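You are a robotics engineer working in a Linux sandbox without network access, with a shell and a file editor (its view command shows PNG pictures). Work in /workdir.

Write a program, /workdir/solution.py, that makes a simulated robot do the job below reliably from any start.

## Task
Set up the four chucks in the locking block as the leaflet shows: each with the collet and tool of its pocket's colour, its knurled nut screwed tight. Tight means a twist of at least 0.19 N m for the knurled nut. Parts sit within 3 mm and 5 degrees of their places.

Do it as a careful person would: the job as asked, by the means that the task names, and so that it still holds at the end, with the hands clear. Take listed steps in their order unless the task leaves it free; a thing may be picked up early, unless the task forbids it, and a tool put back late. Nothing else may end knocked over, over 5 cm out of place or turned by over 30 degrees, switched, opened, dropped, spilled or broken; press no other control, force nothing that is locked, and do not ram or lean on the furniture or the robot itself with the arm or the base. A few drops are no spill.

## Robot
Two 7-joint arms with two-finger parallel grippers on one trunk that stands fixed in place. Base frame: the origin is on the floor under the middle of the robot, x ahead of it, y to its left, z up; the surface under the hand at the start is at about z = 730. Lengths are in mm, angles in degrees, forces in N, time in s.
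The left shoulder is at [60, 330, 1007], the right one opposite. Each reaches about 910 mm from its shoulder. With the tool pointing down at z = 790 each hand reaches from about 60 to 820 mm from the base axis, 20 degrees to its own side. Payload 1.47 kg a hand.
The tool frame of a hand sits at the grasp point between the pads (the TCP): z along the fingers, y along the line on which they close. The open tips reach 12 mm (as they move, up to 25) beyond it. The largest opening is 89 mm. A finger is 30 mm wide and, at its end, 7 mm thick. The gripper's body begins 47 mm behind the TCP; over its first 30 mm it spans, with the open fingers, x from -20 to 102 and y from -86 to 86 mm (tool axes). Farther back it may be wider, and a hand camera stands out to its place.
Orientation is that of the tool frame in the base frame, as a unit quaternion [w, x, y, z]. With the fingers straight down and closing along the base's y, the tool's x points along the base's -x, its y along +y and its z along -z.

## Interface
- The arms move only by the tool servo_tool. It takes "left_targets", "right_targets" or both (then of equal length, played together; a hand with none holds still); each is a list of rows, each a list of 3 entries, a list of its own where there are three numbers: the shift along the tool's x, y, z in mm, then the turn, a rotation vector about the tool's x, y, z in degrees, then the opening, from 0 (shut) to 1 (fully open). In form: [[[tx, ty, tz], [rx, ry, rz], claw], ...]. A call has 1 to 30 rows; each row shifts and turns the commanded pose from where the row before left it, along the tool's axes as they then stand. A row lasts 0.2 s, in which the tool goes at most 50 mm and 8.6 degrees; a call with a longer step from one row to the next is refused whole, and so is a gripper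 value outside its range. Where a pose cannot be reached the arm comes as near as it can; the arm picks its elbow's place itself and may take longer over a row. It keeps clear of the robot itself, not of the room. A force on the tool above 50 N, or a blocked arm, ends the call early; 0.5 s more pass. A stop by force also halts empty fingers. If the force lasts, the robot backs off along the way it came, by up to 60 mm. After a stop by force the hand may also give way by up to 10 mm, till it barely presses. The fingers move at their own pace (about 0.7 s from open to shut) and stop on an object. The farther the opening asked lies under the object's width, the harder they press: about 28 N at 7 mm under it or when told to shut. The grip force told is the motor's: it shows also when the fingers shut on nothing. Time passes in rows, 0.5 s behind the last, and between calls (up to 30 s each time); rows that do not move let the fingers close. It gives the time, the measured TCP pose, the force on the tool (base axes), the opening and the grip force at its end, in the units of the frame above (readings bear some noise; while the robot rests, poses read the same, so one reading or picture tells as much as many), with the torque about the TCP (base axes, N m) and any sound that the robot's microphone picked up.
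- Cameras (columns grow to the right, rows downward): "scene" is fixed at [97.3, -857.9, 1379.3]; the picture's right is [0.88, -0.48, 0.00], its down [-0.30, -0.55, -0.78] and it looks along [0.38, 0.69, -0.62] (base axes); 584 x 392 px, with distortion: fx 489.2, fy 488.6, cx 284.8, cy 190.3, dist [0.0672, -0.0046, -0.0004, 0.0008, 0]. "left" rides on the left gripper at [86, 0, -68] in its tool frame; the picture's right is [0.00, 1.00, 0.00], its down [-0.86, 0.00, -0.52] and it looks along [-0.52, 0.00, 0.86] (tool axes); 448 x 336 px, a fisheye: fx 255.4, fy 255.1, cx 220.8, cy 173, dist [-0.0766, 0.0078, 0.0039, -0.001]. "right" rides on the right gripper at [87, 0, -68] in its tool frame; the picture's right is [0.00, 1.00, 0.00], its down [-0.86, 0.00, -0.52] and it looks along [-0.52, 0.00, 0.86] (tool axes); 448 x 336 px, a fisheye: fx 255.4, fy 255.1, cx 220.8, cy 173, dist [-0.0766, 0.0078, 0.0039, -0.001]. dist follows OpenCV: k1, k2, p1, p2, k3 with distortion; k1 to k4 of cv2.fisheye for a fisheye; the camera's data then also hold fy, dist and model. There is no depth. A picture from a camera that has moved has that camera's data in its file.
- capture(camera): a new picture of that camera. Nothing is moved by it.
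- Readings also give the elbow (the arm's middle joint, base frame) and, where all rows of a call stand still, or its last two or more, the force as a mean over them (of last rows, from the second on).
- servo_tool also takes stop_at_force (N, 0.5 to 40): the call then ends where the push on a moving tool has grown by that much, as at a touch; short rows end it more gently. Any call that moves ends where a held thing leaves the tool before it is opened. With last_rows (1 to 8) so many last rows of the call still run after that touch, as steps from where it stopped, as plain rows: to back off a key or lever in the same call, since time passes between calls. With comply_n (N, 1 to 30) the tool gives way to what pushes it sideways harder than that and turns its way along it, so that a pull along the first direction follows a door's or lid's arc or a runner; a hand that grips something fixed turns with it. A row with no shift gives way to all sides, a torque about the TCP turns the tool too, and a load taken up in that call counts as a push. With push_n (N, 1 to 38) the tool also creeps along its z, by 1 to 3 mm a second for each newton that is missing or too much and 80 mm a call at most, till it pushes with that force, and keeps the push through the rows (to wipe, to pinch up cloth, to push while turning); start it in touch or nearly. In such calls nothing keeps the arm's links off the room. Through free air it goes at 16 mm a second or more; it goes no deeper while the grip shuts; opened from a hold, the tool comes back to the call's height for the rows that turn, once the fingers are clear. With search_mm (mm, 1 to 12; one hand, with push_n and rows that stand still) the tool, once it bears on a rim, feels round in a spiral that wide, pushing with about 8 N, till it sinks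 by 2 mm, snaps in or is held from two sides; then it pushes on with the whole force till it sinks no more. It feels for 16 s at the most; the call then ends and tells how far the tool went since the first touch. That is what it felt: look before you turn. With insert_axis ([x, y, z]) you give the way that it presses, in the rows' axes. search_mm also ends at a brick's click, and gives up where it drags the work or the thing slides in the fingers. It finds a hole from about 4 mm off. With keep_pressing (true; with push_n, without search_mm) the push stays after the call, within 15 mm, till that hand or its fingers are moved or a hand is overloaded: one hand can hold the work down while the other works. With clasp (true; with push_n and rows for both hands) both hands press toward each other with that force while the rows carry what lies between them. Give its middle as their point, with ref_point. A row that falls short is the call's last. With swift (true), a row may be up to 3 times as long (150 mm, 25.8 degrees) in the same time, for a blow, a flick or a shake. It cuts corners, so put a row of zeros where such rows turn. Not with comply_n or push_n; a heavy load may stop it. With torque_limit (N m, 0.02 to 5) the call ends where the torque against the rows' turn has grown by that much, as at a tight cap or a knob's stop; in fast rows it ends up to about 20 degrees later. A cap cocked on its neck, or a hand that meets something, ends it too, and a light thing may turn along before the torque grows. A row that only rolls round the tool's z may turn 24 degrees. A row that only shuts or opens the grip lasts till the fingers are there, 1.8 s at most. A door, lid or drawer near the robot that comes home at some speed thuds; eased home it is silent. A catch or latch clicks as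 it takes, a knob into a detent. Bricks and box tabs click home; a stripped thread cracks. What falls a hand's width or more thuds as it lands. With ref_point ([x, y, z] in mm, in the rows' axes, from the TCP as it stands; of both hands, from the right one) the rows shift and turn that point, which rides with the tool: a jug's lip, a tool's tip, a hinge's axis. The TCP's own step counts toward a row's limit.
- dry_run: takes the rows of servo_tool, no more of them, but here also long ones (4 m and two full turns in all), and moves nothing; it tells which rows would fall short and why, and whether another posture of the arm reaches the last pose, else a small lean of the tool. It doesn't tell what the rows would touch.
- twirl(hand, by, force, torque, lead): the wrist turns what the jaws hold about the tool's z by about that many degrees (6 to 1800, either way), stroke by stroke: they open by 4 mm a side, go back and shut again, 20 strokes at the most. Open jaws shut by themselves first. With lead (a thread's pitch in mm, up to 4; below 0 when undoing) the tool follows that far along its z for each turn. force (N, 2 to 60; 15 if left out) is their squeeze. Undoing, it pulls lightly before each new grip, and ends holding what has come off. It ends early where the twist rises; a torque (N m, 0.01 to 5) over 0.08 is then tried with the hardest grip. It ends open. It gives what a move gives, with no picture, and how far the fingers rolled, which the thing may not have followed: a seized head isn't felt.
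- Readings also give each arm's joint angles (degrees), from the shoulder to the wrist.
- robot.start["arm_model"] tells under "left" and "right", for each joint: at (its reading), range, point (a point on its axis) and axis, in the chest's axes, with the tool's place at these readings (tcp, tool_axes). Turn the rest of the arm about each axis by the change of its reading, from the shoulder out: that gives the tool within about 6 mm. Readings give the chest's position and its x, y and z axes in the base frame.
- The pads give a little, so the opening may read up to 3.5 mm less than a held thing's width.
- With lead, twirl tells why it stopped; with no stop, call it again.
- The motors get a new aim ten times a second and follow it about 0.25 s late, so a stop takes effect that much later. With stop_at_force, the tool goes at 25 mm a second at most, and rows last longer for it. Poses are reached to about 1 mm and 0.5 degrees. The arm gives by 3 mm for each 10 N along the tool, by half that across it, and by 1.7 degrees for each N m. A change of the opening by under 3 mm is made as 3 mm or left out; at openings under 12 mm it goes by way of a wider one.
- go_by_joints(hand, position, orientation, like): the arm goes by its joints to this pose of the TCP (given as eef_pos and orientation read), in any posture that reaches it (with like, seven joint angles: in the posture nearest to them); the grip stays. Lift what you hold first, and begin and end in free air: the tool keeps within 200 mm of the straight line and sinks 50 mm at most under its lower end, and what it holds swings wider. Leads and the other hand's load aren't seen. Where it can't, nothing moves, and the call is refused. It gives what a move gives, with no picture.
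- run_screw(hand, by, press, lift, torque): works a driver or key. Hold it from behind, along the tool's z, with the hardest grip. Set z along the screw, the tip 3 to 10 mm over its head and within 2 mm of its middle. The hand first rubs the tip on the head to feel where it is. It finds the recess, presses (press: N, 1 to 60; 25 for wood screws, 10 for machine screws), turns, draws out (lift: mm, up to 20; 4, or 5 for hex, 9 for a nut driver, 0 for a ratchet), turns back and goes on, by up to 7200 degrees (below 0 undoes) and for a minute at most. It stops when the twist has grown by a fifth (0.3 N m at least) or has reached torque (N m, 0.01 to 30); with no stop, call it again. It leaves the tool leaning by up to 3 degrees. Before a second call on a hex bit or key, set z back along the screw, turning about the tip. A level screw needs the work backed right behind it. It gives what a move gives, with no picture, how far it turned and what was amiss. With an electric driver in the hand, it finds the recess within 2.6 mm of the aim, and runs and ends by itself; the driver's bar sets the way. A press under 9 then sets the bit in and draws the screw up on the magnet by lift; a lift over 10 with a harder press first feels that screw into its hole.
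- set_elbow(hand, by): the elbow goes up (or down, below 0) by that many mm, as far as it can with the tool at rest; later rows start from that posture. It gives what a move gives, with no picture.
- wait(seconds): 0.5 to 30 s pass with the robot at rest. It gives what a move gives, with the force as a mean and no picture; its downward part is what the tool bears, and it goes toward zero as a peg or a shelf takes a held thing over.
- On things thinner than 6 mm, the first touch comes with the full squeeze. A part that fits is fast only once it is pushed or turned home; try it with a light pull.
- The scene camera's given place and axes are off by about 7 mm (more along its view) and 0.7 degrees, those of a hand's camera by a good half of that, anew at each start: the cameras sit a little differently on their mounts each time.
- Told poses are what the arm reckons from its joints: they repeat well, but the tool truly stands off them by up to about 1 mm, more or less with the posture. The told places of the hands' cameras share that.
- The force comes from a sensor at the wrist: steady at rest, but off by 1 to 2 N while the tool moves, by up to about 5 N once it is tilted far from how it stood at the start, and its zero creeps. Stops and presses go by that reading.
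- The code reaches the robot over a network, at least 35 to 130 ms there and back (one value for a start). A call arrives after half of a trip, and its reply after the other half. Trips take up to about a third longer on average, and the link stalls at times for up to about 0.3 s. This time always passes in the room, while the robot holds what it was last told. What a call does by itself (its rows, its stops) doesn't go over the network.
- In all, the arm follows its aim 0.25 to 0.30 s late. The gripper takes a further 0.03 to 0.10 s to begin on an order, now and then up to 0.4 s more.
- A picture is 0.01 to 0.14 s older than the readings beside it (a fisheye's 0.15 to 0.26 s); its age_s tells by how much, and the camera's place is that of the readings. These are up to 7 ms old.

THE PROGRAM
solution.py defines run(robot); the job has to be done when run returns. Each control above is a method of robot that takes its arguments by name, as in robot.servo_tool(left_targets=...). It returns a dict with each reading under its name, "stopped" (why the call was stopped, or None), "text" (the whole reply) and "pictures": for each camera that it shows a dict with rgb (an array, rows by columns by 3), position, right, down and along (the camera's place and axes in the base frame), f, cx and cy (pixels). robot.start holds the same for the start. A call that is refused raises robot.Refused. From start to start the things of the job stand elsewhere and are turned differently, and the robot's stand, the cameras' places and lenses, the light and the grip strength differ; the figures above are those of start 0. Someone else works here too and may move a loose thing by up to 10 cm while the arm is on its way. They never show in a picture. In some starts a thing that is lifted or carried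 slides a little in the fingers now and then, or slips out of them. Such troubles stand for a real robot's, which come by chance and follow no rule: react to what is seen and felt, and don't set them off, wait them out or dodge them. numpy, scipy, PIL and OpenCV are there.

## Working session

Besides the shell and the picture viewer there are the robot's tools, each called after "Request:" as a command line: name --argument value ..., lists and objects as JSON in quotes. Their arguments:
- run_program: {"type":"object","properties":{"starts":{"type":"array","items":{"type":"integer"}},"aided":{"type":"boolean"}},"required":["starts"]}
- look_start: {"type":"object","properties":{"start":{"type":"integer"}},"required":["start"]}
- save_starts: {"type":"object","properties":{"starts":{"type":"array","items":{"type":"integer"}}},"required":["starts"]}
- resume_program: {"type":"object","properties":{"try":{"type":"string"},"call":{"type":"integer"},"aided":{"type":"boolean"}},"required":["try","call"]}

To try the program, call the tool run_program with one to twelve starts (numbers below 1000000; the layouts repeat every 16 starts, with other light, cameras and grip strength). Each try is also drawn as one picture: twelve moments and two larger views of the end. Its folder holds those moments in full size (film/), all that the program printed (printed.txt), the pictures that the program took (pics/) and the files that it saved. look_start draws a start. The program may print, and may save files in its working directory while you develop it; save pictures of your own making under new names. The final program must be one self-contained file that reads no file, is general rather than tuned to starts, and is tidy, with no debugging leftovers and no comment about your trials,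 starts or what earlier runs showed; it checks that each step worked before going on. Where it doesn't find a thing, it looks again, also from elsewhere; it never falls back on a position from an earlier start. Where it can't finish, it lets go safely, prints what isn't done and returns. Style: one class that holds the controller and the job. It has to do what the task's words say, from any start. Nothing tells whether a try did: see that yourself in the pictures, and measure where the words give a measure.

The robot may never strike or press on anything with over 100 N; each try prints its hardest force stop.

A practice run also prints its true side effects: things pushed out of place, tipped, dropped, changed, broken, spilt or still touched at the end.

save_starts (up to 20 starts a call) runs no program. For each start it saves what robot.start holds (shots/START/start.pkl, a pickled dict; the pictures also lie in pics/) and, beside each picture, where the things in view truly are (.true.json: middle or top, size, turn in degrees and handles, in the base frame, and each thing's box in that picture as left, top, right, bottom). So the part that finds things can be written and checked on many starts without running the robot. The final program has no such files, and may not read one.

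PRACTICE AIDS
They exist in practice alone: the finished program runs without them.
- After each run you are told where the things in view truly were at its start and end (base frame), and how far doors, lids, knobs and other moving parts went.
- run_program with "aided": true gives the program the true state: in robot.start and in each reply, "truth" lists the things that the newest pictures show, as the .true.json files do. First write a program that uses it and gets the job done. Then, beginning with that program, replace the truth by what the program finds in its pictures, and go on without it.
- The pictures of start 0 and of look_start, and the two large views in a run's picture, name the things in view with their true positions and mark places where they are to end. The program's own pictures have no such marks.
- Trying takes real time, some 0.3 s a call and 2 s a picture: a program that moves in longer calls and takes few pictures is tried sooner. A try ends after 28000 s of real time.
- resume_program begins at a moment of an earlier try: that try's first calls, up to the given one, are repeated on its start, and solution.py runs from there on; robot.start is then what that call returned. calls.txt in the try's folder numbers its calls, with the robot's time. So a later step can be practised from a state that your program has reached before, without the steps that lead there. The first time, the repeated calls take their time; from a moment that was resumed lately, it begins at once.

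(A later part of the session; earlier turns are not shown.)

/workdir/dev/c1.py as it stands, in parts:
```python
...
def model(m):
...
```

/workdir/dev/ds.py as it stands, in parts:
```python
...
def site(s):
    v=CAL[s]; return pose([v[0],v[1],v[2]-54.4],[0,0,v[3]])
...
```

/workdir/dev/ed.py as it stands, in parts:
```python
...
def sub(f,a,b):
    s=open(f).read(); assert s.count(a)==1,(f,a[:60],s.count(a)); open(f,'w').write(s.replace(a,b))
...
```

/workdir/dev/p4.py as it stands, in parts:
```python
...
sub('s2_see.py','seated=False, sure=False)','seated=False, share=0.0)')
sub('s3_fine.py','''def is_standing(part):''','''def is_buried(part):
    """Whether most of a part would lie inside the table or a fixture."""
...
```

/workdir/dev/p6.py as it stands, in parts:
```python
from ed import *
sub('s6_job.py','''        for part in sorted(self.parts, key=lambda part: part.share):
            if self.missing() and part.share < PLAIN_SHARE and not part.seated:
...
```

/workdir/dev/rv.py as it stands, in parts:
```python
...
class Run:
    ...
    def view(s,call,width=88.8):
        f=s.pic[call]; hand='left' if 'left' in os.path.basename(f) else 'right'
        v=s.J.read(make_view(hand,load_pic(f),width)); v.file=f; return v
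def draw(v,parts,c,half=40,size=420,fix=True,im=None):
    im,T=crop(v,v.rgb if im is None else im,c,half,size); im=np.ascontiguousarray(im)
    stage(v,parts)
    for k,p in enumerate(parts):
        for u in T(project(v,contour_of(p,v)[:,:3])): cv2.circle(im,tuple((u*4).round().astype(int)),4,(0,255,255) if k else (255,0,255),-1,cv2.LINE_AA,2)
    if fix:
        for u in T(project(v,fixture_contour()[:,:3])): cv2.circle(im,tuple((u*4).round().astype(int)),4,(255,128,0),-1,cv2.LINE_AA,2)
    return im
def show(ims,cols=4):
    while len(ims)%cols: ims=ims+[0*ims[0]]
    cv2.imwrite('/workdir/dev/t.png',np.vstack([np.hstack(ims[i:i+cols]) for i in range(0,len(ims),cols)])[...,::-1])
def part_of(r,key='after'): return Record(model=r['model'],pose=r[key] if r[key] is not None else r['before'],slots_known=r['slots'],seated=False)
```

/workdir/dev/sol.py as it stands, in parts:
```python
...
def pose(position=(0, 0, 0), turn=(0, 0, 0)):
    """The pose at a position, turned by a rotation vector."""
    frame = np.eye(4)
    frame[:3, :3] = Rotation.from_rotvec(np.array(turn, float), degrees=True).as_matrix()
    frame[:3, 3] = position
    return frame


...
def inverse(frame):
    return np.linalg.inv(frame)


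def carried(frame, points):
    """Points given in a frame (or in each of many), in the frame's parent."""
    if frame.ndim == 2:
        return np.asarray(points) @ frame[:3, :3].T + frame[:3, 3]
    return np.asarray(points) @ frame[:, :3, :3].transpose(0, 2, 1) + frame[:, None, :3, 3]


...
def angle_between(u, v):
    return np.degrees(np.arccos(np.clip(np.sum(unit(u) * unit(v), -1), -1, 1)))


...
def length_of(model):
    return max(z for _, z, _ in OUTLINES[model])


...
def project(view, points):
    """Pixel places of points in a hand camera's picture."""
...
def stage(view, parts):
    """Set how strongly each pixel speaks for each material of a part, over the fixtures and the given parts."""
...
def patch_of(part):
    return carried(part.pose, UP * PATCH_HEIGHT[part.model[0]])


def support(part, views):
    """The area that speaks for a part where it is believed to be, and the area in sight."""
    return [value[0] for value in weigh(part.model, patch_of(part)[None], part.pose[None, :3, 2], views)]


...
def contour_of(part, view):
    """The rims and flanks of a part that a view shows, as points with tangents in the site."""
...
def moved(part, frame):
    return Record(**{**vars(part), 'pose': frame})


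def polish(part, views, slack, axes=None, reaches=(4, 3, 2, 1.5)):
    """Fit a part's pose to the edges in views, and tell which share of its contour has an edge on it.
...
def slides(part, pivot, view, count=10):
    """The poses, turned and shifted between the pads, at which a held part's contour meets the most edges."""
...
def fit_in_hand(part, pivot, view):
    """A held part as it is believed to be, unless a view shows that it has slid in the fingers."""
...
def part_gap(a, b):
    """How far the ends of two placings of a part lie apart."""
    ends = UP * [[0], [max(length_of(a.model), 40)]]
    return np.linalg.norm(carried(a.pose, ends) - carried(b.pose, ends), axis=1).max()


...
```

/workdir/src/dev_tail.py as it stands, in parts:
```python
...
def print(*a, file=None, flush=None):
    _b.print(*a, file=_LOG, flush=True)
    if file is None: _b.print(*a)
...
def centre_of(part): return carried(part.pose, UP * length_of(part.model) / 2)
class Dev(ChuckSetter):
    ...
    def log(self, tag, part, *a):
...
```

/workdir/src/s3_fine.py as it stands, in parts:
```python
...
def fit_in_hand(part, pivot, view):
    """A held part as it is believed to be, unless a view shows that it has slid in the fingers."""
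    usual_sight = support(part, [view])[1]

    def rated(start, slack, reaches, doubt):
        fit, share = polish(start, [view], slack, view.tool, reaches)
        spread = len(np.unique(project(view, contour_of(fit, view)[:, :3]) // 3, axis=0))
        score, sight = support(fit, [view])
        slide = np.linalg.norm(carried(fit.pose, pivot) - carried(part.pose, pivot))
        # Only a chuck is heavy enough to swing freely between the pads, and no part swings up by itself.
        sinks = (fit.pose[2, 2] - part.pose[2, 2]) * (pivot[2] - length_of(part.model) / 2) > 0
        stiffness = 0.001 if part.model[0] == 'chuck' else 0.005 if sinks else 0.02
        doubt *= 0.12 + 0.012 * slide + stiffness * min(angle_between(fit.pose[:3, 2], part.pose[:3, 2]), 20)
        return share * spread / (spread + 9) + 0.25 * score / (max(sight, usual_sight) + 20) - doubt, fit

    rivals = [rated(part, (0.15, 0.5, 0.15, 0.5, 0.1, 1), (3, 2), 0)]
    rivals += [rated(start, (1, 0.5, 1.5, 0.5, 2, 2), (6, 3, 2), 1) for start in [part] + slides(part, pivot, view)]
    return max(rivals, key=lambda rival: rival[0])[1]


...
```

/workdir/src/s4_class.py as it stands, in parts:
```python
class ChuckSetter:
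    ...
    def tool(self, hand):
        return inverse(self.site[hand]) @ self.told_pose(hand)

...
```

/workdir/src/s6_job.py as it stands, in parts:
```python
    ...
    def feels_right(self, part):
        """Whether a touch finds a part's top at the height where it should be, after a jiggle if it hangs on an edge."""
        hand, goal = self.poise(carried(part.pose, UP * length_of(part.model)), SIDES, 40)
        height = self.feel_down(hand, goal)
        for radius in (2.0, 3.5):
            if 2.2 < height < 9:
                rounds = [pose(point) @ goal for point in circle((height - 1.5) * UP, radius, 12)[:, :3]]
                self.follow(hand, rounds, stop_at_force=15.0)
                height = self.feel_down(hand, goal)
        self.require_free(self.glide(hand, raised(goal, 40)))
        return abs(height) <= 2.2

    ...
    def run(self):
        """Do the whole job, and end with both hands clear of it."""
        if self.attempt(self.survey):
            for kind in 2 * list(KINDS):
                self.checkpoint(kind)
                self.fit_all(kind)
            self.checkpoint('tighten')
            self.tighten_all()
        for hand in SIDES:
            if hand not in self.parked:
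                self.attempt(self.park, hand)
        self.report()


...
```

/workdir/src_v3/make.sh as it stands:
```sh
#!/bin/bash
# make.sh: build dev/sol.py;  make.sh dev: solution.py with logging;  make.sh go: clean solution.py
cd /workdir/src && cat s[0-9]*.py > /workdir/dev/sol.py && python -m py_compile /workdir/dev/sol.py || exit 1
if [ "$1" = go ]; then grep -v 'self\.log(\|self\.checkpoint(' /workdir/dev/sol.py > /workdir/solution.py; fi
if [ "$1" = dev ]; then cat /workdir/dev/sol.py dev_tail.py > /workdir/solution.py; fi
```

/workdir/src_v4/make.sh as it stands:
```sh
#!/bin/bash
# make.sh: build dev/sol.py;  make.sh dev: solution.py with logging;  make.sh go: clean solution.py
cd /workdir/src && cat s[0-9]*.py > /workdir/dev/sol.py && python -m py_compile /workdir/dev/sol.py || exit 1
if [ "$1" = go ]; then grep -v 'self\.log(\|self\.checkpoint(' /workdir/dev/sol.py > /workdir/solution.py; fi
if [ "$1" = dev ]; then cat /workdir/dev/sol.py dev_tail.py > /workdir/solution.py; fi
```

```bash
cd /workdir; python - <<'EOF'
import glob,re,numpy as np
for d in sorted(glob.glob('runs/040_*')):
    L=[l for l in open(d+'/log.txt') if ' touch ' in l]
    print(d,[(l.split()[3][0], float(re.findall(r'[-\d.]+',l)[-1])) for l in L])
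    print('   ',[l.strip() for l in open(d+'/log.txt') if 'Trouble' in l or 'noway' in l or 'BUG' in l or 'refused' in l])
EOF
grep -n "touch" -B3 -A3 runs/040_start115/log.txt | sed -n 15,80p | cut -c1-200
```

```text
runs/040_start107 [('l', -1.0), ('r', -0.5), ('l', -0.4), ('l', -0.7), ('l', -0.6), ('r', -0.7), ('r', -0.4), ('r', -0.2), ('r', -0.3), ('r', -0.2)]
    []
runs/040_start110 [('l', -1.1), ('r', 0.1), ('l', -0.6), ('l', -0.7), ('l', -0.5), ('r', -0.7), ('r', -0.4), ('r', -0.2), ('r', -0.2), ('r', -0.4)]
    []
runs/040_start111 [('l', -0.7), ('r', -0.8), ('r', -0.4), ('r', -0.5), ('r', -0.3), ('r', -0.4), ('r', -0.0), ('r', -0.0), ('r', -0.0), ('r', 0.1)]
    ['#717 t1034 refused right [-27.4, 63.9, 2.8, 18.4, 17.8, 106.4, 69.4] [23.1, 32.8, 0.0, 71.0, 0.0, 76.1, 9.3]']
runs/040_start115 [('l', -1.0), ('r', -0.5), ('r', -0.4), ('r', -0.5), ('r', -0.3), ('r', -0.5), ('r', -0.0), ('r', -0.2), ('r', -0.2), ('r', -0.1)]
    []
runs/040_start121 [('l', -1.2), ('r', 0.1), ('l', -0.2), ('r', -0.4), ('r', -0.7), ('l', -0.5), ('l', -0.0), ('r', -0.1), ('r', 0.0), ('r', -0.1)]
    []
runs/040_start127 [('l', -0.5), ('r', 0.2), ('r', -0.6), ('r', -0.5), ('r', -0.6), ('r', -0.5), ('r', -0.1), ('r', -0.1), ('r', -0.2), ('r', -0.3)]
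    []
runs/040_start133 [('l', -0.8), ('r', -0.2), ('l', -0.8), ('l', -0.5), ('l', -0.3), ('l', -0.7), ('l', -0.1), ('l', -0.1), ('r', -0.1), ('r', -0.0)]
    ['Trouble: the red collet is no longer where it was']
runs/040_start138 [('l', -1.1), ('r', -0.6), ('r', -0.3), ('r', -0.2), ('l', -0.2), ('l', -0.3), ('r', 0.1), ('r', 0.1), ('r', 0.3), ('r', 0.1)]
    []
28-#91 t129 found nut: [-202.  -20.    6.] err [ 0.6  0.5 -0.6] tilt 25.5/24 0.66 919 1341
--
125-#267 t382 shift red collet: [ 0.3 -0.7  0. ]
126-#275 t391 down red collet: (0, 0, 0) 1.1
127-#278 t395 swept right [0.1, 0.4, -0.2] [-0.5, -0.0, 0.7, 0.2, -0.6, -0.2, 0.7] [31.3, 31.8, 0.0, 81.5, 0.0, 66.7, 1.2]
128:#282 t404 touch right [0.3, 111.8, 134.8] True [0.0, -0.5, -0.4]
129-== checkpoint 0283 call 283 cpu 59
130-#284 t406 swept right [-0.4, -0.0, 0.3] [-1.9, -0.2, 2.0, 0.4, -0.5, -0.4, 0.7] [40.7, 10.6, 0.0, 121.7, 0.0, 47.6, 0.0]
131-#288 t411 swept right [-0.1, 0.1, 0.5] [-5.3, -0.0, 5.4, -0.2, 1.4, 0.5, -1.2] [42.1, -4.0, 0.0, 148.8, -1.8, 15.1, -57.0]
--
142-#310 t432 shift yellow collet: [ 0.3 -0.9  0. ]
143-#317 t441 down yellow collet: (0, 0, 0) 2.3
144-#320 t444 swept right [0.4, -0.4, -0.5] [0.5, 0.2, -0.7, -0.3, 0.3, 0.3, -0.0] [25.0, 24.4, 0.0, 92.9, 0.0, 62.7, -5.1]
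145:#324 t453 touch right [0.3, 36.6, 134.8] True [-0.1, 0.5, -0.5]
146-== checkpoint 0325 call 325 cpu 62
147-#326 t456 swept right [-1.0, -0.6, 0.9] [2.7, -0.2, -2.8, 0.0, 0.1, 0.1, 0.2] [-14.1, -1.8, -0.2, 113.3, 0.0, 68.5, -1.7]
148-#327 t458 swept right [1.1, 0.6, 0.3] [0.8, -0.1, -0.4, 0.0, -0.2, -0.0, 0.4] [-53.5, -27.9, 0.0, 133.4, -0.0, 74.5, 1.5]
--
164-#354 t492 shift blue collet: [ 0.1 -0.3  0. ]
165-#359 t500 down blue collet: (0, 0, 0) 2.1
166-#362 t503 swept right [-0.6, 0.4, -0.5] [0.3, -0.2, -0.3, 0.3, 0.2, -0.3, -0.2] [10.4, 15.7, 0.0, 105.5, 0.0, 58.8, -4.6]
167:#366 t512 touch right [0.1, -112.8, 134.8] True [0.2, -0.3, -0.3]
168-== checkpoint 0367 call 367 cpu 66
169-#368 t516 swept right [0.5, 0.2, -0.3] [0.7, 0.1, -0.4, -0.1, -0.3, 0.1, 0.4] [-53.5, -27.9, 0.0, 133.4, -0.0, 74.5, 1.5]
170-#369 t518 swept left [1.3, -1.3, -0.1] [-3.7, 0.1, 3.8, -0.2, 0.2, 0.0, 0.1] [-17.7, -0.4, 0.2, 119.5, 0.2, 51.0, 0.8]
--
185-#400 t557 swept left [0.8, -0.6, 0.0] [-0.0, 0.0, 0.1, 0.0, 0.1, -0.0, -0.0] [-53.5, -27.9, -0.0, 133.4, 0.0, 74.5, 1.5]
186-#401 t559 swept right [-1.1, -1.2, 1.1] [-0.9, -0.2, 0.5, 0.0, 0.1, 0.3, -0.1] [-17.3, -4.3, -0.2, 116.9, -0.1, 67.4, 32.5]
187-#402 t561 swept right [-1.4, -0.3, -0.2] [-0.3, -0.2, 0.3, 0.2, -0.2, 0.2, 0.1] [18.1, 19.2, 0.0, 100.6, 0.0, 60.2, 63.0]
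188:#405 t570 touch right [0.0, -37.5, 134.8] True [1.0, 0.4, -0.5]
189-== checkpoint tool call 406 cpu 71
190-== checkpoint 0406 call 406 cpu 71
191-#407 t572 swept right [0.1, -1.3, -0.1] [0.5, 0.2, -0.7, -0.3, 0.3, 0.2, -0.3] [-10.5, 26.6, 0.0, 95.9, 0.0, 57.5, 58.9]
--
202-#434 t601 shift red tool: [1.  0.1 0. ]
203-#439 t612 down red tool: (0, 0, 0) 0.9
204-#443 t617 swept right [-0.6, -0.1, -0.7] [-0.2, -0.3, 0.3, 0.6, -0.0, -0.5, 0.2] [31.3, 30.6, 0.0, 73.9, 0.0, 75.5, 1.3]
205:#447 t626 touch right [1.0, 112.6, 192.4] True [1.0, 0.3, -0.0]
206-== checkpoint 0448 call 448 cpu 73
207-#449 t628 swept right [-0.2, 0.0, 0.0] [0.3, -0.2, -0.3, 0.3, 0.3, -0.4, -0.3] [-14.3, 29.8, 0.0, 91.0, 0.0, 59.3, 0.0]
208-#453 t633 swept right [0.2, 0.6, 0.3] [-3.7, 0.1, 5.4, -0.0, 7.2, -0.0, -6.3] [-16.4, 10.9, 0.6, 144.5, -3.5, -15.5, 32.1]
--
248-#613 t818 down yellow tool: (1.7, 1.5, 0) 26.1
249-#621 t830 down yellow tool: (-4.5, 0, 0) -4.3
250-#625 t834 swept right [0.2, -0.5, 0.2] [-2.6, -0.1, 3.2, 0.1, -1.3, -0.2, 1.0] [25.0, 22.3, 0.0, 86.2, 0.0, 71.6, 10.0]
251:#629 t843 touch right [0.2, 37.1, 194.4] True [0.2, 0.7, -0.2]
252-== checkpoint 0630 call 630 cpu 78
253-#631 t846 swept right [0.2, 0.3, -0.1] [0.4, 0.0, -0.4, -0.0, 0.3, 0.0, -0.3] [-4.5, 26.6, 0.0, 95.9, 0.0, 57.5, 0.0]
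254-#635 t850 swept right [0.2, -0.1, 0.1] [-3.1, 0.0, 4.6, -0.1, 5.9, 0.1, -5.1] [-6.5, 8.7, 0.2, 147.9, -3.8, -16.6, 32.3]
--
266-#660 t876 hold green tool: mv [-0. -0. -0.] rot [ 0.2 -0.   0. ] err [ 0.5  0.2 -0.1] tilt 0.3/1 0.63
267-#665 t885 down green tool: (-1.5, 0, 0) 0.1
268-#669 t890 swept right [-0.2, 0.1, -0.1] [-0.8, 0.0, 1.0, -0.1, -0.4, 0.1, 0.1] [18.0, 17.3, 0.0, 96.0, 0.0, 66.8, 3.0]
269:#673 t899 touch right [0.9, -37.6, 178.4] True [0.1, 0.1, -0.2]
270-== checkpoint 0674 call 674 cpu 80
271-#675 t901 swept right [-0.1, 0.0, -0.5] [-0.1, 0.0, 0.1, 0.1, -0.0, -0.1, -0.2] [0.5, 26.3, 0.0, 96.4, 0.0, 57.3, 0.0]
272-#679 t906 swept right [-0.1, -0.4, 0.3] [-0.9, -0.1, 1.0, 0.1, -0.5, -0.1, 0.1] [1.8, 23.9, 0.0, 100.0, 0.0, 56.1, -88.7]
--
284-#705 t932 hold blue tool: mv [-0.   0.1 -0. ] rot [ 0.1 -0.   0. ] err [1.8 0.2 0.7] tilt 0.4/2 0.77
285-#709 t941 down blue tool: (-1.5, 0, 0) 1.1
286-#713 t946 swept right [0.5, 0.1, -0.2] [-2.2, -0.0, 2.4, 0.2, -0.6, -0.3, 0.2] [10.5, 13.3, 0.0, 100.7, 0.0, 66.0, 10.4]
287:#717 t955 touch right [0.1, -112.4, 182.4] True [-0.5, -0.2, -0.1]
288-== checkpoint nut call 718 cpu 83
289-== checkpoint 0718 call 718 cpu 83
290-#719 t957 swept right [-0.5, 0.3, 0.4] [-6.7, -0.3, 6.9, 0.3, 0.2, -0.3, -0.3] [16.1, -3.7, 0.0, 139.0, -0.0, 44.7, -29.1]
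```

```bash
cd /workdir; sed -n 208,251p runs/040_start115/log.txt | grep -v swept | cut -c1-200; for d in runs/040_*; do echo $d; grep " down .* tool" $d/log.txt | cut -d' ' -f4- | tr '\n' ';'; echo; done
```

```text
#455 t634 seen yellow tool: [  40. -356.   47.] err [ 1.2 -0.3  0.3] tilt 0.0/0 0.77 168 215
#455 t634 plan yellow tool: at [  40.1 -355.6   47.1] tilt 0 right cost 10 slant 0 open 28 -> [ 0.  37.5 76. ] True
#461 t642 track yellow tool: mv [-0.2  0.1  0. ] rot [-0.  0. -0.] err [ 0.9 -0.3  0.3] tilt 0.0/0 0.74 194 258
#464 t646 track yellow tool: mv [ 0.1  0.  -0. ] rot [ 0. -0. -0.] err [ 1.  -0.4  0.3] tilt 0.0/0 0.73 227 328
#465 t648 shut yellow tool: w 7.6 g 28
#468 t650 hold yellow tool: mv [-7.9  0.3  8.2] rot [-0.  1.  0.] err [-5.3  1.4 -8. ] tilt 0.9/0 0.90
#472 t654 hold yellow tool: mv [-0.   0.1 -0. ] rot [ 0.1  0.  -0. ] err [-4.7 -1.9 -8. ] tilt 0.5/1 0.87
#472 t654 shift yellow tool: [-0.  -0.4  0. ]
#475 t660 down yellow tool: (0, 0, 0) 25.9
#477 t661 hold yellow tool: mv [-0.  -0.1 -0. ] rot [ 0.  0. -0.] err [-5.  -1.4 -8.3] tilt 0.1/1 0.83
#481 t667 down yellow tool: (-1.5, 0, 0) 25.8
#488 t674 down yellow tool: (1.5, 0, 0) 26.1
#492 t680 down yellow tool: (0, 1.4, 0) 25.8
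#496 t685 down yellow tool: (0, -1.4, 0) 26.0
#504 t693 down yellow tool: (-3, 0, 0) 26.0
#508 t698 down yellow tool: (3, 0, 0) 25.8
#512 t704 down yellow tool: (-1.7, 1.5, 0) 26.0
#519 t711 down yellow tool: (1.7, -1.5, 0) 26.0
#527 t720 down yellow tool: (-1.7, -1.5, 0) 26.1
#532 t726 down yellow tool: (1.7, 1.5, 0) 25.8
#536 t731 down yellow tool: (-4.5, 0, 0) 25.9
#541 t738 down yellow tool: (4.5, 0, 0) 26.0
#544 t740 hold yellow tool: mv [-0.   0.1 -0. ] rot [-0.1  0.   0. ] err [-4.4 -1.3 -8.3] tilt 0.2/1 0.75
#549 t744 hold yellow tool: mv [-0.  0. -0.] rot [-0.  0.  0.] err [-4.6 -1.8 -8.2] tilt 0.2/1 0.85
#549 t744 shift yellow tool: [ 0.2 -0.4  0. ]
#552 t749 down yellow tool: (0, 0, 0) 25.9
#554 t750 hold yellow tool: mv [-0.  0. -0.] rot [ 0.  0. -0.] err [-5.1 -2.  -8.3] tilt 0.2/1 0.77
#562 t758 down yellow tool: (-1.5, 0, 0) 26.0
#566 t764 down yellow tool: (1.5, 0, 0) 25.7
#574 t772 down yellow tool: (0, 1.4, 0) 26.0
#578 t777 down yellow tool: (0, -1.4, 0) 26.1
#583 t783 down yellow tool: (-3, 0, 0) 26.0
#591 t792 down yellow tool: (3, 0, 0) 25.9
#596 t798 down yellow tool: (-1.7, 1.5, 0) 26.2
#600 t804 down yellow tool: (1.7, -1.5, 0) 25.9
#605 t810 down yellow tool: (-1.7, -1.5, 0) 26.0
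#613 t818 down yellow tool: (1.7, 1.5, 0) 26.1
#621 t830 down yellow tool: (-4.5, 0, 0) -4.3
#629 t843 touch right [0.2, 37.1, 194.4] True [0.2, 0.7, -0.2]
runs/040_start107
red tool: (0, 0, 0) -0.9;yellow tool: (0, 0, 0) -0.1;green tool: (0, 0, 0) -0.5;blue tool: (0, 0, 0) 0.0;
runs/040_start110
red tool: (0, 0, 0) 0.1;yellow tool: (0, 0, 0) 0.3;green tool: (0, 0, 0) -0.0;blue tool: (0, 0, 0) 31.6;blue tool: (-1.5, 0, 0) -2.3;
runs/040_start111
red tool: (0, 0, 0) 0.6;yellow tool: (0, 0, 0) 0.5;green tool: (0, 0, 0) 0.1;blue tool: (0, 0, 0) 32.4;blue tool: (-1.5, 0, 0) 0.5;
runs/040_start115
red tool: (0, 0, 0) 0.9;yellow tool: (0, 0, 0) 25.9;yellow tool: (-1.5, 0, 0) 25.8;yellow tool: (1.5, 0, 0) 26.1;yellow tool: (0, 1.4, 0) 25.8;yellow tool: (0, -1.4, 0) 26.0;yellow tool: (-3, 0, 0) 26.0;yellow tool: (3, 0, 0) 25.8;yellow tool: (-1.7, 1.5, 0) 26.0;yellow tool: (1.7, -1.5, 0) 26.0;yellow tool: (-1.7, -1.5, 0) 26.1;yellow tool: (1.7, 1.5, 0) 25.8;yellow tool: (-4.5, 0, 0) 25.9;yellow tool: (4.5, 0, 0) 26.0;yellow tool: (0, 0, 0) 25.9;yellow tool: (-1.5, 0, 0) 26.0;yellow tool: (1.5, 0, 0) 25.7;yellow tool: (0, 1.4, 0) 26.0;yellow tool: (0, -1.4, 0) 26.1;yellow tool: (-3, 0, 0) 26.0;yellow tool: (3, 0, 0) 25.9;yellow tool: (-1.7, 1.5, 0) 26.2;yellow tool: (1.7, -1.5, 0) 25.9;yellow tool: (-1.7, -1.5, 0) 26.0;yellow tool: (1.7, 1.5, 0) 26.1;yellow tool: (-4.5, 0, 0) -4.3;green tool: (0, 0, 0) 34.1;green tool: (-1.5, 0, 0) 0.1;blue tool: (0, 0, 0) 34.8;blue tool: (-1.5, 0, 0) 1.1;
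runs/040_start121
red tool: (0, 0, 0) 0.4;yellow tool: (0, 0, 0) 0.6;green tool: (0, 0, 0) 0.0;blue tool: (0, 0, 0) 32.2;blue tool: (-1.5, 0, 0) 0.6;
runs/040_start127
red tool: (0, 0, 0) 0.2;yellow tool: (0, 0, 0) 0.5;green tool: (0, 0, 0) 0.3;blue tool: (0, 0, 0) 33.3;blue tool: (-1.5, 0, 0) -0.5;
runs/040_start133
red tool: (0, 0, 0) 31.4;red tool: (-1.5, 0, 0) 31.4;red tool: (1.5, 0, 0) 31.5;red tool: (0, 1.4, 0) 31.6;red tool: (0, -1.4, 0) 31.5;red tool: (-3, 0, 0) -2.8;yellow tool: (0, 0, 0) -0.1;green tool: (0, 0, 0) 0.3;blue tool: (0, 0, 0) -0.1;
runs/040_start138
red tool: (0, 0, 0) 0.1;yellow tool: (0, 0, 0) -0.1;green tool: (0, 0, 0) 0.0;blue tool: (0, 0, 0) 30.3;blue tool: (-1.5, 0, 0) 28.3;blue tool: (1.5, 0, 0) 30.4;blue tool: (0, 1.4, 0) 30.4;blue tool: (0, -1.4, 0) 30.3;blue tool: (-3, 0, 0) -3.5;
```

```bash
cd /workdir/dev; cat > r3.py <<'EOF'
from rv import *
R=Run('040_start115')
rs=[r for r in R.rec if r['tag']=='hold' and r['model']==('tool',1)]
ims=[]
for r in rs[:2]:
    v=R.view(r['pic'][0],r['width'])
    stage(v,r['others'])
    for key in ('before','after'):
        p=part_of(r,key)
        f,sh=polish(p,[v],(0.15, 0.5, 0.15, 0.5, 0.1, 1),v.tool,(3,2))
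        print(r['pic'],key,sh,support(f,[v]),len(contour_of(f,v)),len(np.unique(project(v, contour_of(f, v)[:, :3]) // 3, axis=0)))
    ims+=[draw(v,[part_of(r,'before')],patch_of(part_of(r,'before')),50,500,False),draw(v,[part_of(r,'after')],patch_of(part_of(r,'before')),50,500,False)]
show(ims,2)
EOF
OMP_NUM_THREADS=1 python r3.py
```

```text
(468, 'right') before 0.471323302078856 [np.float64(197.71357034296443), np.float64(289.5599565660065)] 43 34
(468, 'right') after 0.9181564609511436 [np.float64(256.53996023024877), np.float64(327.6599492049712)] 41 32
(472, 'right') before 0.8692713787619749 [np.float64(221.28476569567204), np.float64(327.659949205024)] 42 33
(472, 'right') after 0.8789556138804626 [np.float64(221.79276561736185), np.float64(327.6599492056766)] 42 33
```

View /workdir/dev/t.png

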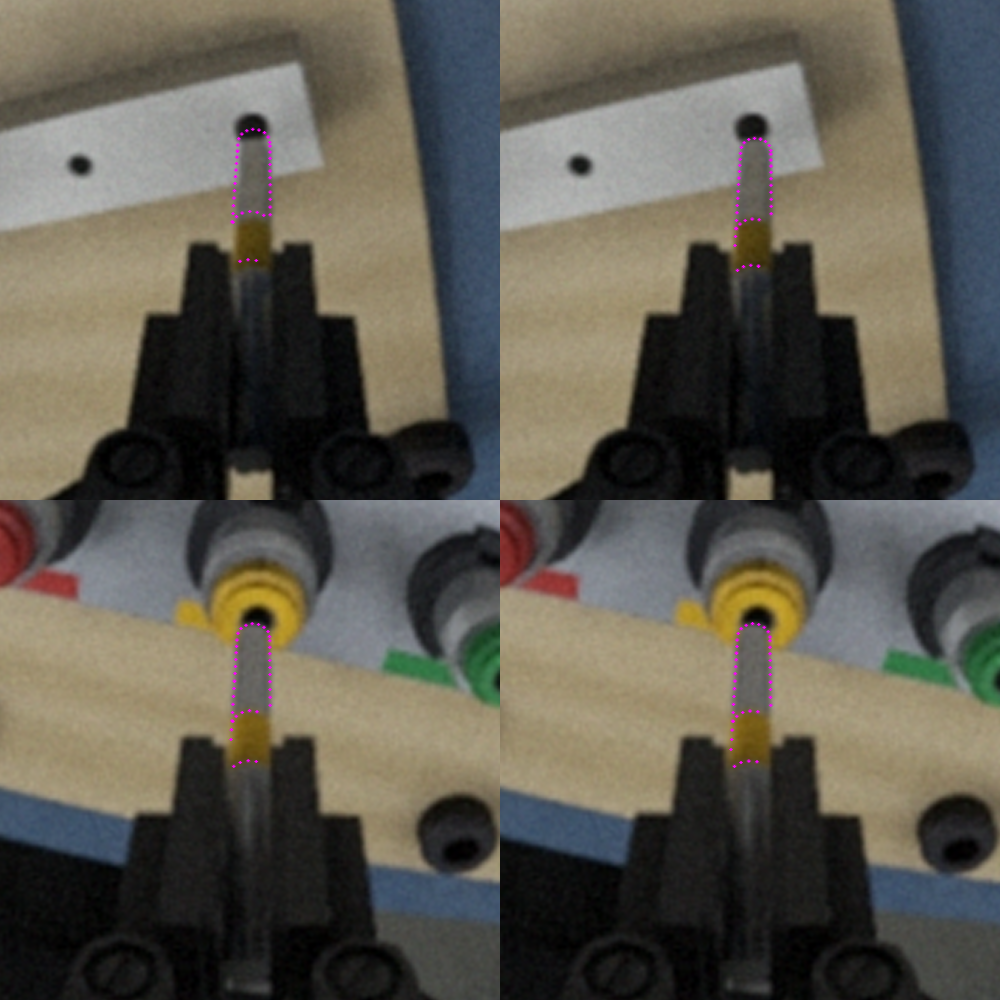

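```bash
cd /workdir/dev; cat > r4.py <<'EOF'
from rv import *
R=Run('040_start115')
rs=[r for r in R.rec if r['tag']=='hold' and r['model']==('tool',1)]
r=rs[0]; view=R.view(r['pic'][0],r['width']); stage(view,r['others']); part=part_of(r,'before'); pivot=r['pivot']
print(r['true'], carried(R.J.site['right'],centre_of(part)))
usual_sight = support(part, [view])[1]
def rated(start, slack, reaches, doubt):
    fit, share = polish(start, [view], slack, view.tool, reaches)
    spread = len(np.unique(project(view, contour_of(fit, view)[:, :3]) // 3, axis=0))
    score, sight = support(fit, [view])
    slide = np.linalg.norm(carried(fit.pose, pivot) - carried(part.pose, pivot))
    sinks = (fit.pose[2, 2] - part.pose[2, 2]) * (pivot[2] - length_of(part.model) / 2) > 0
    stiffness = 0.001 if part.model[0] == 'chuck' else 0.005 if sinks else 0.02
    doubt *= 0.12 + 0.012 * slide + stiffness * min(angle_between(fit.pose[:3, 2], part.pose[:3, 2]), 20)
    T=inverse(view.tool)[:3,:3]
    print('start',T@(carried(start.pose,pivot)-carried(part.pose,pivot)),'%.0f'%angle_between(start.pose[:3, 2], part.pose[:3, 2]),'fit',T@(carried(fit.pose,pivot)-carried(part.pose,pivot)),'%.1f'%angle_between(fit.pose[:3, 2], part.pose[:3, 2]),'share %.2f spread %d sup %.2f doubt %.2f -> %.3f'%(share,spread,score / (max(sight, usual_sight) + 20),doubt,share * spread / (spread + 9) + 0.25 * score / (max(sight, usual_sight) + 20) - doubt))
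rated(part, (0.15, 0.5, 0.15, 0.5, 0.1, 1), (3, 2), 0)
for start in [part]+slides(part,pivot,view): rated(start, (1, 0.5, 1.5, 0.5, 2, 2), (6, 3, 2), 1)
print()
for d in ((-2.6,0,0),(-3,0,0),(0,0,-3),(-1.5,0,-1.5),(-4,0,2)):
    rated(moved(part,pose(view.tool[:3,:3]@d)@part.pose), (1, 0.5, 1.5, 0.5, 2, 2), (6, 3, 2), 1)
    rated(moved(part,pose(view.tool[:3,:3]@d)@part.pose), (1, 0.5, 1.5, 0.5, 2, 2), (3, 2), 1)
EOF
OMP_NUM_THREADS=1 python r4.py
```

```text
{'name': 'reamer', 'centre': [629.0, -476.0, 824.0], 'size': [8.0, 8.0, 94.0], 'yaw': -90.0, 'tilt': 0, 'foot_top_z': [777.0, 871.0]} [ 631.42 -476.16  824.26]
start [0. 0. 0.] 0 fit [-0.01  0.41 -0.  ] 0.0 share 0.47 spread 34 sup 0.63 doubt 0.00 -> 0.531
start [0. 0. 0.] 0 fit [-0.57  0.38 -1.05] 0.8 share 0.72 spread 32 sup 0.73 doubt 0.15 -> 0.592
start [-7.5  0.   6. ] 8 fit [-7.88  0.39  5.78] 8.3 share 0.59 spread 36 sup 0.59 doubt 0.40 -> 0.218
start [-9. -0.  6.] 12 fit [-9.8   0.44  4.56] 11.3 share 0.64 spread 37 sup 0.65 doubt 0.48 -> 0.206
start [-7.5  0.  13.5] 8 fit [-7.56  0.35 12.86] 6.5 share 0.51 spread 39 sup 0.36 doubt 0.43 -> 0.073
start [-9.  0.  9.] 8 fit [-9.81  0.4   8.31] 8.9 share 0.65 spread 36 sup 0.69 doubt 0.45 -> 0.241
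start [-4.5  0.   4.5] 4 fit [-5.54  0.45  3.7 ] 5.3 share 0.57 spread 37 sup 0.66 doubt 0.31 -> 0.321
start [-7.5  0.   9. ] 4 fit [-8.56  0.31  7.59] 4.4 share 0.67 spread 36 sup 0.70 doubt 0.34 -> 0.368
start [-4.5  0.  15. ] 4 fit [-3.56  0.43 16.5 ] 3.6 share 0.53 spread 39 sup -0.05 doubt 0.40 -> 0.027
start [ 0.   0.  -1.5] 4 fit [-0.83  0.37 -2.  ] 5.4 share 0.47 spread 38 sup 0.60 doubt 0.25 -> 0.272
start [-6.   0.   1.5] 12 fit [-6.46  0.41  0.14] 10.3 share 0.60 spread 38 sup 0.61 doubt 0.40 -> 0.231
start [-7.5  0.   9. ] 0 fit [-8.28  0.28  8.23] 1.0 share 0.90 spread 32 sup 0.74 doubt 0.28 -> 0.607

start [-2.6 -0.   0. ] 0 fit [-2.19  0.38  0.67] 0.6 share 0.86 spread 31 sup 0.72 doubt 0.16 -> 0.689
start [-2.6 -0.   0. ] 0 fit [-2.22  0.39  0.67] 0.5 share 0.86 spread 31 sup 0.72 doubt 0.16 -> 0.688
start [-3. -0.  0.] 0 fit [-2.45  0.37  0.95] 0.5 share 0.86 spread 31 sup 0.72 doubt 0.16 -> 0.689
start [-3. -0.  0.] 0 fit [-2.45  0.38  0.95] 0.5 share 0.86 spread 31 sup 0.72 doubt 0.16 -> 0.689
start [-0. -0. -3.] 0 fit [ 0.44  0.41 -2.53] 1.3 share 0.79 spread 31 sup 0.73 doubt 0.18 -> 0.616
start [-0. -0. -3.] 0 fit [ 0.36  0.43 -2.58] 1.1 share 0.80 spread 31 sup 0.74 doubt 0.17 -> 0.630
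start [-1.5  0.  -1.5] 0 fit [-1.04  0.4  -0.81] 0.8 share 0.83 spread 32 sup 0.74 doubt 0.15 -> 0.680
start [-1.5  0.  -1.5] 0 fit [-1.03  0.41 -0.81] 0.8 share 0.84 spread 32 sup 0.74 doubt 0.15 -> 0.685
start [-4. -0.  2.] 0 fit [-3.78  0.35  2.52] 0.1 share 0.89 spread 31 sup 0.72 doubt 0.18 -> 0.688
start [-4. -0.  2.] 0 fit [-3.74  0.35  2.58] 0.1 share 0.89 spread 31 sup 0.72 doubt 0.18 -> 0.692
```

```bash
cd /workdir/dev; for f in h1 h2 h3 h4; do echo "== $f"; cat $f.py; done | cut -c1-220; ls -la holds.pkl; ls ../runs/*/rec.pkl | wc -l; df -h /workdir | tail -1
```

```text
== h1
# dataset of in-hand views: index only
from rv import *
import glob,os
D=[]; rnd=np.random.default_rng(0)
for d in sorted(glob.glob('/workdir/runs/018_*')+glob.glob('/workdir/runs/02[0-9]*')):
    if not os.path.exists(d+'/rec.pkl') or not os.path.exists(d+'/ck_end.pkl'): continue
    R=Run(d); last=None
    for k,r in enumerate(R.rec):
        if r['tag']!='hold' or r['true'] is None or r['pic'][0] not in R.pic: last=r; continue
        S=R.J.site[r['pic'][1]]
        e=lambda key: np.linalg.norm(carried(S,centre_of(part_of(r,key)))-r['true']['centre'])
        first=last is None or last['tag']!='hold'; last=r
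        odd=e('before')>3 or e('after')>3 or angle_between(r['before'][:3,2],UP)>10
        if not first and (e('before')>6 or abs(angle_between(r['before'][:3,2],UP)-r['true']['tilt'])>8): continue
        if odd or rnd.random()<0.25: D.append((os.path.basename(d),k,bool(odd)))
print(len(D),sum(x[2] for x in D)); pickle.dump(D,open('holds.pkl','wb'))
== h2
from rv import *
import time
def cases(sel=None):
    R=None
    for run,k,odd in pickle.load(open('holds.pkl','rb')):
        if R is None or not R.d.endswith(run): R=Run(run)
        r=R.rec[k]
        if sel and not sel(run,r,odd): continue
        v=R.view(r['pic'][0],r['width']); stage(v,r['others'])
        yield run,r,odd,v,R.J.site[r['pic'][1]]
def error(p,r,S): return carried(S,centre_of(p))-r['true']['centre'], angle_between(p.pose[:3,2],UP)-r['true']['tilt']
if __name__=='__main__':
    h=int(sys.argv[1]); E=[]; t=time.time(); n=[0]
    def sel(*a): n[0]+=1; return n[0]%2==h
    for run,r,odd,v,S in cases(sel):
        fit=fit_in_hand(part_of(r,'before'),v); sh=polish(fit,[v],np.full(6,.01),reaches=(2,))[1]
        e,a=error(fit,r,S); e0,a0=error(part_of(r,'before'),r,S); E.append((np.linalg.norm(e),abs(a),np.linalg.norm(e0)))
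        if np.linalg.norm(e)>2.6 or abs(a)>2.5 or np.linalg.norm(e0)>4: print('BAD' if np.linalg.norm(e)>3.5 or abs(a)>4 else 'ok ',run,r['pic'][0],r['model'],'before',e0.round(1),round(a0),'after',e.round(1),round(a,1),
    print('mean',np.mean(E,0),'median',np.median(E,0),len(E),time.time()-t)
== h3
from h2 import *
ims=[]
for run,r,odd,v,S in cases(lambda run,r,odd:(run,r['pic'][0]) in (('022_start4',295),('020_start8',865),('018_start1',260),('022_start5',771))):
    part=part_of(r,'before'); view=v
    out=[]
    for start in [part]+slides(part,v):
        fit, share = polish(start, [view], (1, 0.5, 1.5, 0.5, 2, 2), view.tool, (6, 3, 2))
        e,a=error(fit,r,S); out.append((np.linalg.norm(e),a,share,len(contour_of(fit,view)),*support(fit,[view]),np.linalg.norm(error(start,r,S)[0]),fit))
    print(run,r['model'],'err ang share count score sight starterr')
    A=np.array([o[:-1] for o in out]); print(A)
    best=fit_in_hand(part,v)[0]; e,a=error(best,r,S); true=moved(best,pose(-e)@best.pose)
    for o in (best,true): ims.append(draw(v,[o],carried(v.tool,(0,0,22)),40,380,False))
show(ims,4)
== h4
from h2 import *
for run,r,odd,v,S in cases(lambda run,r,odd:odd):
    part=part_of(r,'before'); e0,a0=error(part,r,S)
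    if np.linalg.norm(e0)<3.2 and abs(a0)<3: continue
    best,sh=fit_in_hand(part,v); e,a=error(best,r,S); true=moved(best,pose(-e)@best.pose)
    T=inverse(v.tool); piv=KINDS[part.model[0]].pivot*UP
    f=lambda p: carried(T@p.pose,piv).round(1)
    sw=lambda p: np.degrees(np.arctan2((T@p.pose)[0,2],-(T@p.pose)[2,2])).round()
    print(run,r['pic'][0],r['model'],'before',f(part),sw(part),'fit',f(best),sw(best),'true',f(true),'dtilt',round(a,1),'share %.2f'%sh,'w',r['width'])
-rw-r--r-- 1 agent agent 5998 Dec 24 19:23 holds.pkl
82
/dev/vda        252G  6.0G   76G   8% /
```

```bash
cd /workdir/dev; cat > r5.py <<'EOF'
# in-hand fits: with and without near starts
from rv import *
import sol,time
old=sol.slides
def near(part,pivot,view):
    return [moved(part,pose(view.tool[:3,:3]@d)@part.pose) for d in ((3,0,0),(-3,0,0),(0,0,3),(0,0,-3))]
cache={}
def s_old(*a):
    if 'v' not in cache: cache['v']=old(*a)
    return cache['v']
h=int(sys.argv[1]); E=[]; rnd=np.random.default_rng(0); t0=time.time()
ds=[d for d in sorted(glob.glob('/workdir/runs/02[2-9]*')+glob.glob('/workdir/runs/0[34]*'))[::-1] if os.path.exists(d+'/rec.pkl') and os.path.exists(d+'/ck_end.pkl') and open(d+'/calls.txt').readline().split()[0]=='1']
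for d in ds[h::2]:
    R=Run(d); last=None
    for k,r in enumerate(R.rec):
        if r['tag']!='hold' or r['true'] is None or r['pic'][0] not in R.pic or r.get('pivot') is None: continue
        S=R.J.site[r['pic'][1]]
        e=lambda p: carried(S,centre_of(p))-r['true']['centre']
        eb,ea=[np.linalg.norm(e(part_of(r,key))) for key in ('before','after')]
        odd=eb>2.5 or ea>2.5
        if not odd and rnd.random()>0.15: continue
        v=R.view(r['pic'][0],r['width']); stage(v,r['others']); cache.clear(); part=part_of(r,'before')
        sol.slides=s_old; a=fit_in_hand(part,r['pivot'],v)
        sol.slides=lambda *x: near(*x)+s_old(*x); b=fit_in_hand(part,r['pivot'],v)
        E.append((eb,np.linalg.norm(e(a)),np.linalg.norm(e(b))))
        if part_gap(a,b)>0.7 or E[-1][1]>3.5: print(os.path.basename(d),r['pic'][0],r['model'],'before',e(part).round(1),'old',e(a).round(1),'new',e(b).round(1),flush=True)
    if time.time()-t0>500: break
print(len(E),np.mean(E,0),np.median(E,0))
EOF
export OMP_NUM_THREADS=1; (timeout 570 python r5.py 0 > o0.txt 2>&1 &); timeout 570 python r5.py 1 > o1.txt 2>&1; sleep 8; cat o0.txt o1.txt
```

```text
040_start138 335 ('collet', 2) before [2.3 0.3 1.1] old [1.5 0.2 1.3] new [1.  0.4 0.6]
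040_start138 537 ('tool', 3) before [ 0.8  1.1 -0.7] old [-2.1  0.6 -4.3] new [-2.1  0.6 -4.3]
040_start138 542 ('tool', 3) before [-1.9  0.2 -3.6] old [-1.8  0.  -3.6] new [-1.8  0.  -3.6]
040_start138 547 ('tool', 3) before [-1.9 -0.4 -4.2] old [-1.9 -0.5 -4.2] new [-1.9 -0.5 -4.2]
040_start115 189 ('chuck', None) before [2.2 0.6 0.5] old [ 1.3 -0.5  0.7] new [ 0.7 -0.8 -0.2]
040_start115 349 ('collet', 3) before [2.  1.6 1.7] old [1.9 1.7 1.6] new [0.2 0.1 0.4]
040_start115 354 ('collet', 3) before [2.8 1.1 1.7] old [1.9 0.4 2.5] new [0.8 0.1 0.3]
040_start115 468 ('tool', 1) before [ 2.4 -0.2  0.3] old [-5.3  1.4 -8. ] new [-0.2  0.1 -0.7]
040_start115 472 ('tool', 1) before [-4.7 -1.7 -8. ] old [-4.7 -1.9 -8. ] new [-4.7 -1.9 -8. ]
040_start115 477 ('tool', 1) before [-5.  -1.5 -8.3] old [-5.  -1.4 -8.3] new [-5.  -1.4 -8.3]
040_start115 544 ('tool', 1) before [-4.5 -1.2 -8.3] old [-4.4 -1.3 -8.3] new [-4.4 -1.3 -8.3]
040_start115 549 ('tool', 1) before [-4.6 -1.8 -8.2] old [-4.6 -1.8 -8.2] new [-4.6 -1.8 -8.2]
040_start115 554 ('tool', 1) before [-5.1 -2.  -8.3] old [-5.1 -2.  -8.3] new [-5.1 -2.  -8.3]
040_start110 495 ('tool', 1) before [0.6 1.4 0. ] old [0.2 0.6 0.3] new [-1.5  0.5 -1.6]
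040_start110 577 ('tool', 3) before [0.9 1.6 0.3] old [1.  1.  0.3] new [-0.2  0.5 -1. ]
037_start121 451 ('tool', 0) before [ 1.6  0.6 -0.7] old [-2.1  0.2 -6.8] new [-0.4  0.2 -2.5]
037_start121 455 ('tool', 0) before [-2.3 -0.8 -6.2] old [-2.2 -0.9 -6.2] new [-2.2 -0.9 -6.2]
037_start121 462 ('tool', 0) before [-1.9 -1.1 -6.3] old [-1.9 -1.  -6.3] new [-1.9 -1.  -6.3]
037_start121 523 ('tool', 1) before [ 1.9  1.  -0. ] old [-1.3  0.4 -2.9] new [-0.4  0.4 -1.5]
037_start121 528 ('tool', 1) before [-1.2 -0.4 -3.3] old [-1.2 -0.5 -3.3] new [-1.2 -0.5 -3.3]
037_start121 534 ('tool', 1) before [-1.4 -0.9 -3.4] old [-1.4 -0.9 -3.4] new [-1.4 -0.9 -3.4]
032_start109 837 ('nut', None) before [-0.8 -0.9  5.4] old [ 0.4 -0.4 -0.4] new [ 1.  -0.1  0.3]
031_start114 354 ('collet', 0) before [-2.8 -0.1  0.3] old [-1.5  0.2 -0.2] new [-1.   0.3  0.2]
031_start114 387 ('collet', 1) before [-4.8  0.7  1.2] old [-2.3  0.1  0.1] new [-1.6 -0.1  0.9]
028_start104 641 ('collet', 0) before [-2.6  3.4  1.1] old [-2.4  2.2  1.2] new [-2.4  2.2  1.2]
123 [2.88 2.28 2.1 ] [2.08 1.67 1.62]
040_start133 452 ('tool', 0) before [-0.7  1.3 -0.5] old [ 3.1 -0.3 -3. ] new [ 1.1  0.7 -2.1]
040_start133 456 ('tool', 0) before [ 3.1  0.8 -2.3] old [ 3.1  0.9 -2.4] new [ 3.1  0.9 -2.4]
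040_start133 462 ('tool', 0) before [ 3.3  1.  -2.4] old [ 3.2  1.  -2.4] new [ 3.2  1.  -2.4]
040_start121 432 ('tool', 0) before [ 1.5  0.3 -0.4] old [ 1.4 -0.1 -0.4] new [-0.5 -0.  -2.3]
040_start111 445 ('tool', 0) before [ 2.9 -0.3  0.1] old [ 2.5 -0.6  0.8] new [ 0.8 -1.6 -1.1]
037_start138 448 ('tool', 1) before [0.5 0.5 5.3] old [0.4 0.  5.3] new [0.4 0.  5.3]
037_start138 452 ('tool', 1) before [0.7 0.3 5.3] old [0.8 0.2 5.3] new [0.8 0.2 5.3]
031_start115 377 ('collet', 3) before [4.  2.6 0.2] old [3.9 2.8 0.2] new [0.8 0.3 0.4]
031_start115 382 ('collet', 3) before [ 4.7  0.9 -0.1] old [ 4.6  1.1 -0.1] new [ 1.2 -0.5  0.1]
031_start115 410 ('collet', 2) before [ 0.9 -1.2  0.3] old [-3.1 -0.2 -5.3] new [ 0.6 -1.1  2.3]
031_start115 415 ('collet', 2) before [-2.3  0.9 -4.9] old [-2.3  0.8 -5. ] new [-2.3  0.8 -5. ]
031_start115 446 ('tool', 0) before [ 2.5  0.4 -0.2] old [ 2.5  0.2 -0.2] new [-0.1  0.2 -1.3]
031_start111 221 ('chuck', None) before [3.  0.1 1.3] old [ 2.  -0.5  1.4] new [ 1.4 -0.7  0.1]
031_start111 533 ('tool', 1) before [ 2.  -1.6  0.2] old [ 1.5 -1.6  0.9] new [-0.3 -1.2 -1.1]
031_start109 194 ('chuck', None) before [0.5 0.9 5. ] old [0.2 0.7 0.5] new [0.5 0.5 1.1]
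028_start107 760 ('tool', 0) before [-1.7 -0.1 12.7] old [-1.7 -0.1 12.7] new [-1.7 -0.1 12.7]
028_start107 911 ('tool', 3) before [-1.7 -0.3 19.7] old [-1.6 -0.6 19.7] new [-1.6 -0.6 19.7]
028_start107 916 ('tool', 3) before [-1.8 -1.  18.8] old [-1.7 -1.  18.8] new [-1.7 -1.  18.8]
028_start103 184 ('chuck', None) before [ 1.2 -2.5 -0.3] old [ 0.4 -1.3  0.1] new [ 0.1 -1.  -0.7]
028_start103 263 ('chuck', None) before [ 1.5 -2.9  1. ] old [ 0.3 -1.7 -0.2] new [ 0.3 -2.  -0.8]
028_start103 382 ('collet', 1) before [ 2.4 -0.9 -0.2] old [ 1.8 -0.9  0.3] new [ 0.1 -0.9 -1.1]
028_start103 769 ('tool', 1) before [2.  1.6 0.4] old [2.  1.5 0.4] new [ 0.1  1.4 -1.5]
028_start103 1217 ('tool', 1) before [4.6 0.7 3.5] old [4.6 0.7 3.5] new [4.6 0.7 3.5]
028_start103 1222 ('tool', 1) before [4.3 0.3 3.6] old [4.3 0.3 3.6] new [4.3 0.3 3.6]
117 [2.76 2.39 2.25] [2.17 1.69 1.58]
```

```bash
cd /workdir/dev; cat > p8.py <<'EOF'
from ed import *
sub('s3_fine.py','''    rivals = [rated(part, (0.15, 0.5, 0.15, 0.5, 0.1, 1), (3, 2), 0)]
    rivals += [rated(start, (1, 0.5, 1.5, 0.5, 2, 2), (6, 3, 2), 1) for start in [part] + slides(part, pivot, view)]
''','''    nearby = [moved(part, pose(view.tool[:3, [0, 2]] @ shift) @ part.pose)
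              for shift in ((0, 0), (3, 0), (-3, 0), (0, 3), (0, -3))]
    rivals = [rated(part, (0.15, 0.5, 0.15, 0.5, 0.1, 1), (3, 2), 0)]
    rivals += [rated(start, (1, 0.5, 1.5, 0.5, 2, 2), (6, 3, 2), 1) for start in nearby + slides(part, pivot, view)]
''')
sub('s6_job.py','''        """Whether a touch finds a part's top at the height where it should be, after a jiggle if it hangs on an edge."""''','''        """Whether a touch finds a part's top at its proper height, after a jiggle if it hangs on an edge."""''')
sub('s6_job.py','''        """Do the whole job, and end with both hands clear of it."""''','''        """Do the whole job, go over it again for what had to be left, and end with both hands clear of it."""''')
EOF
python p8.py; ../src/make.sh go; cat lint.py; python lint.py; wc ../solution.py; grep -n "log\b\|checkpoint\|open(" ../solution.py
```

```text
import ast,sys,re,collections
src=open('/workdir/solution.py').read(); T=ast.parse(src)
for i,l in enumerate(src.split('\n'),1):
    if len(l)>120 or l!=l.rstrip(): print('line',i,len(l))
loads=collections.Counter(n.id for n in ast.walk(T) if isinstance(n,ast.Name) and isinstance(n.ctx,ast.Load))
attrs=collections.Counter(n.attr for n in ast.walk(T) if isinstance(n,ast.Attribute) and isinstance(n.ctx,ast.Load))
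for n in T.body:
    if isinstance(n,(ast.FunctionDef,ast.ClassDef)) and not loads[n.name]: print('unused',n.name)
    if isinstance(n,ast.Assign):
        for t in ast.walk(n.targets[0]):
            if isinstance(t,ast.Name) and not loads[t.id]: print('unused',t.id)
    if isinstance(n,(ast.Import,ast.ImportFrom)):
        for a in n.names:
            if not loads[a.asname or a.name]: print('unused import',a.name)
for f in ast.walk(T):
    if isinstance(f,ast.ClassDef):
        for m in f.body:
            if isinstance(m,ast.FunctionDef) and not attrs[m.name] and m.name!='__init__': print('unused method',m.name)
    if isinstance(f,ast.FunctionDef):
        L={n.id for n in ast.walk(f) if isinstance(n,ast.Name) and isinstance(n.ctx,ast.Load)}
        S={n.id for n in ast.walk(f) if isinstance(n,ast.Name) and isinstance(n.ctx,ast.Store)}|{a.arg for a in f.args.args}
        for s in S-L-{'_','self'}: print('unused local',f.name,s)
        if not ast.get_docstring(f) and f.end_lineno-f.lineno>5: print('no doc',f.name,f.end_lineno-f.lineno)
    if isinstance(f,ast.Attribute) and isinstance(f.ctx,ast.Store) and not attrs[f.attr]: print('unused attr',f.attr)
    if isinstance(f,ast.Call) and getattr(f.func,'id','')=='Record':
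        for k in f.keywords:
            if k.arg and not attrs[k.arg]: print('unused field',k.arg)
print(len(src.split('\n')),'lines')
unused run
no doc rated 9
no doc __init__ 20
2171 lines
  2170  14300 116516 ../solution.py
387:    ratio = np.log((rgb + np.float32(12)) / (np.float32(wood) + 12))
413:    """For each material, ten times the log likelihood of each pixel."""
419:    return (10 * np.log(density)).astype(np.int8)
690:    seen, scores = slopes(np.log(view.rgb[box].mean(2) + 12), 1.0), []
743:        shades = np.log(sample(view.smooth, project(view, points)) / 256 + 12)
791:    shade = np.log(view.smooth.mean(2, dtype=np.float32) / 256 + 12)
```

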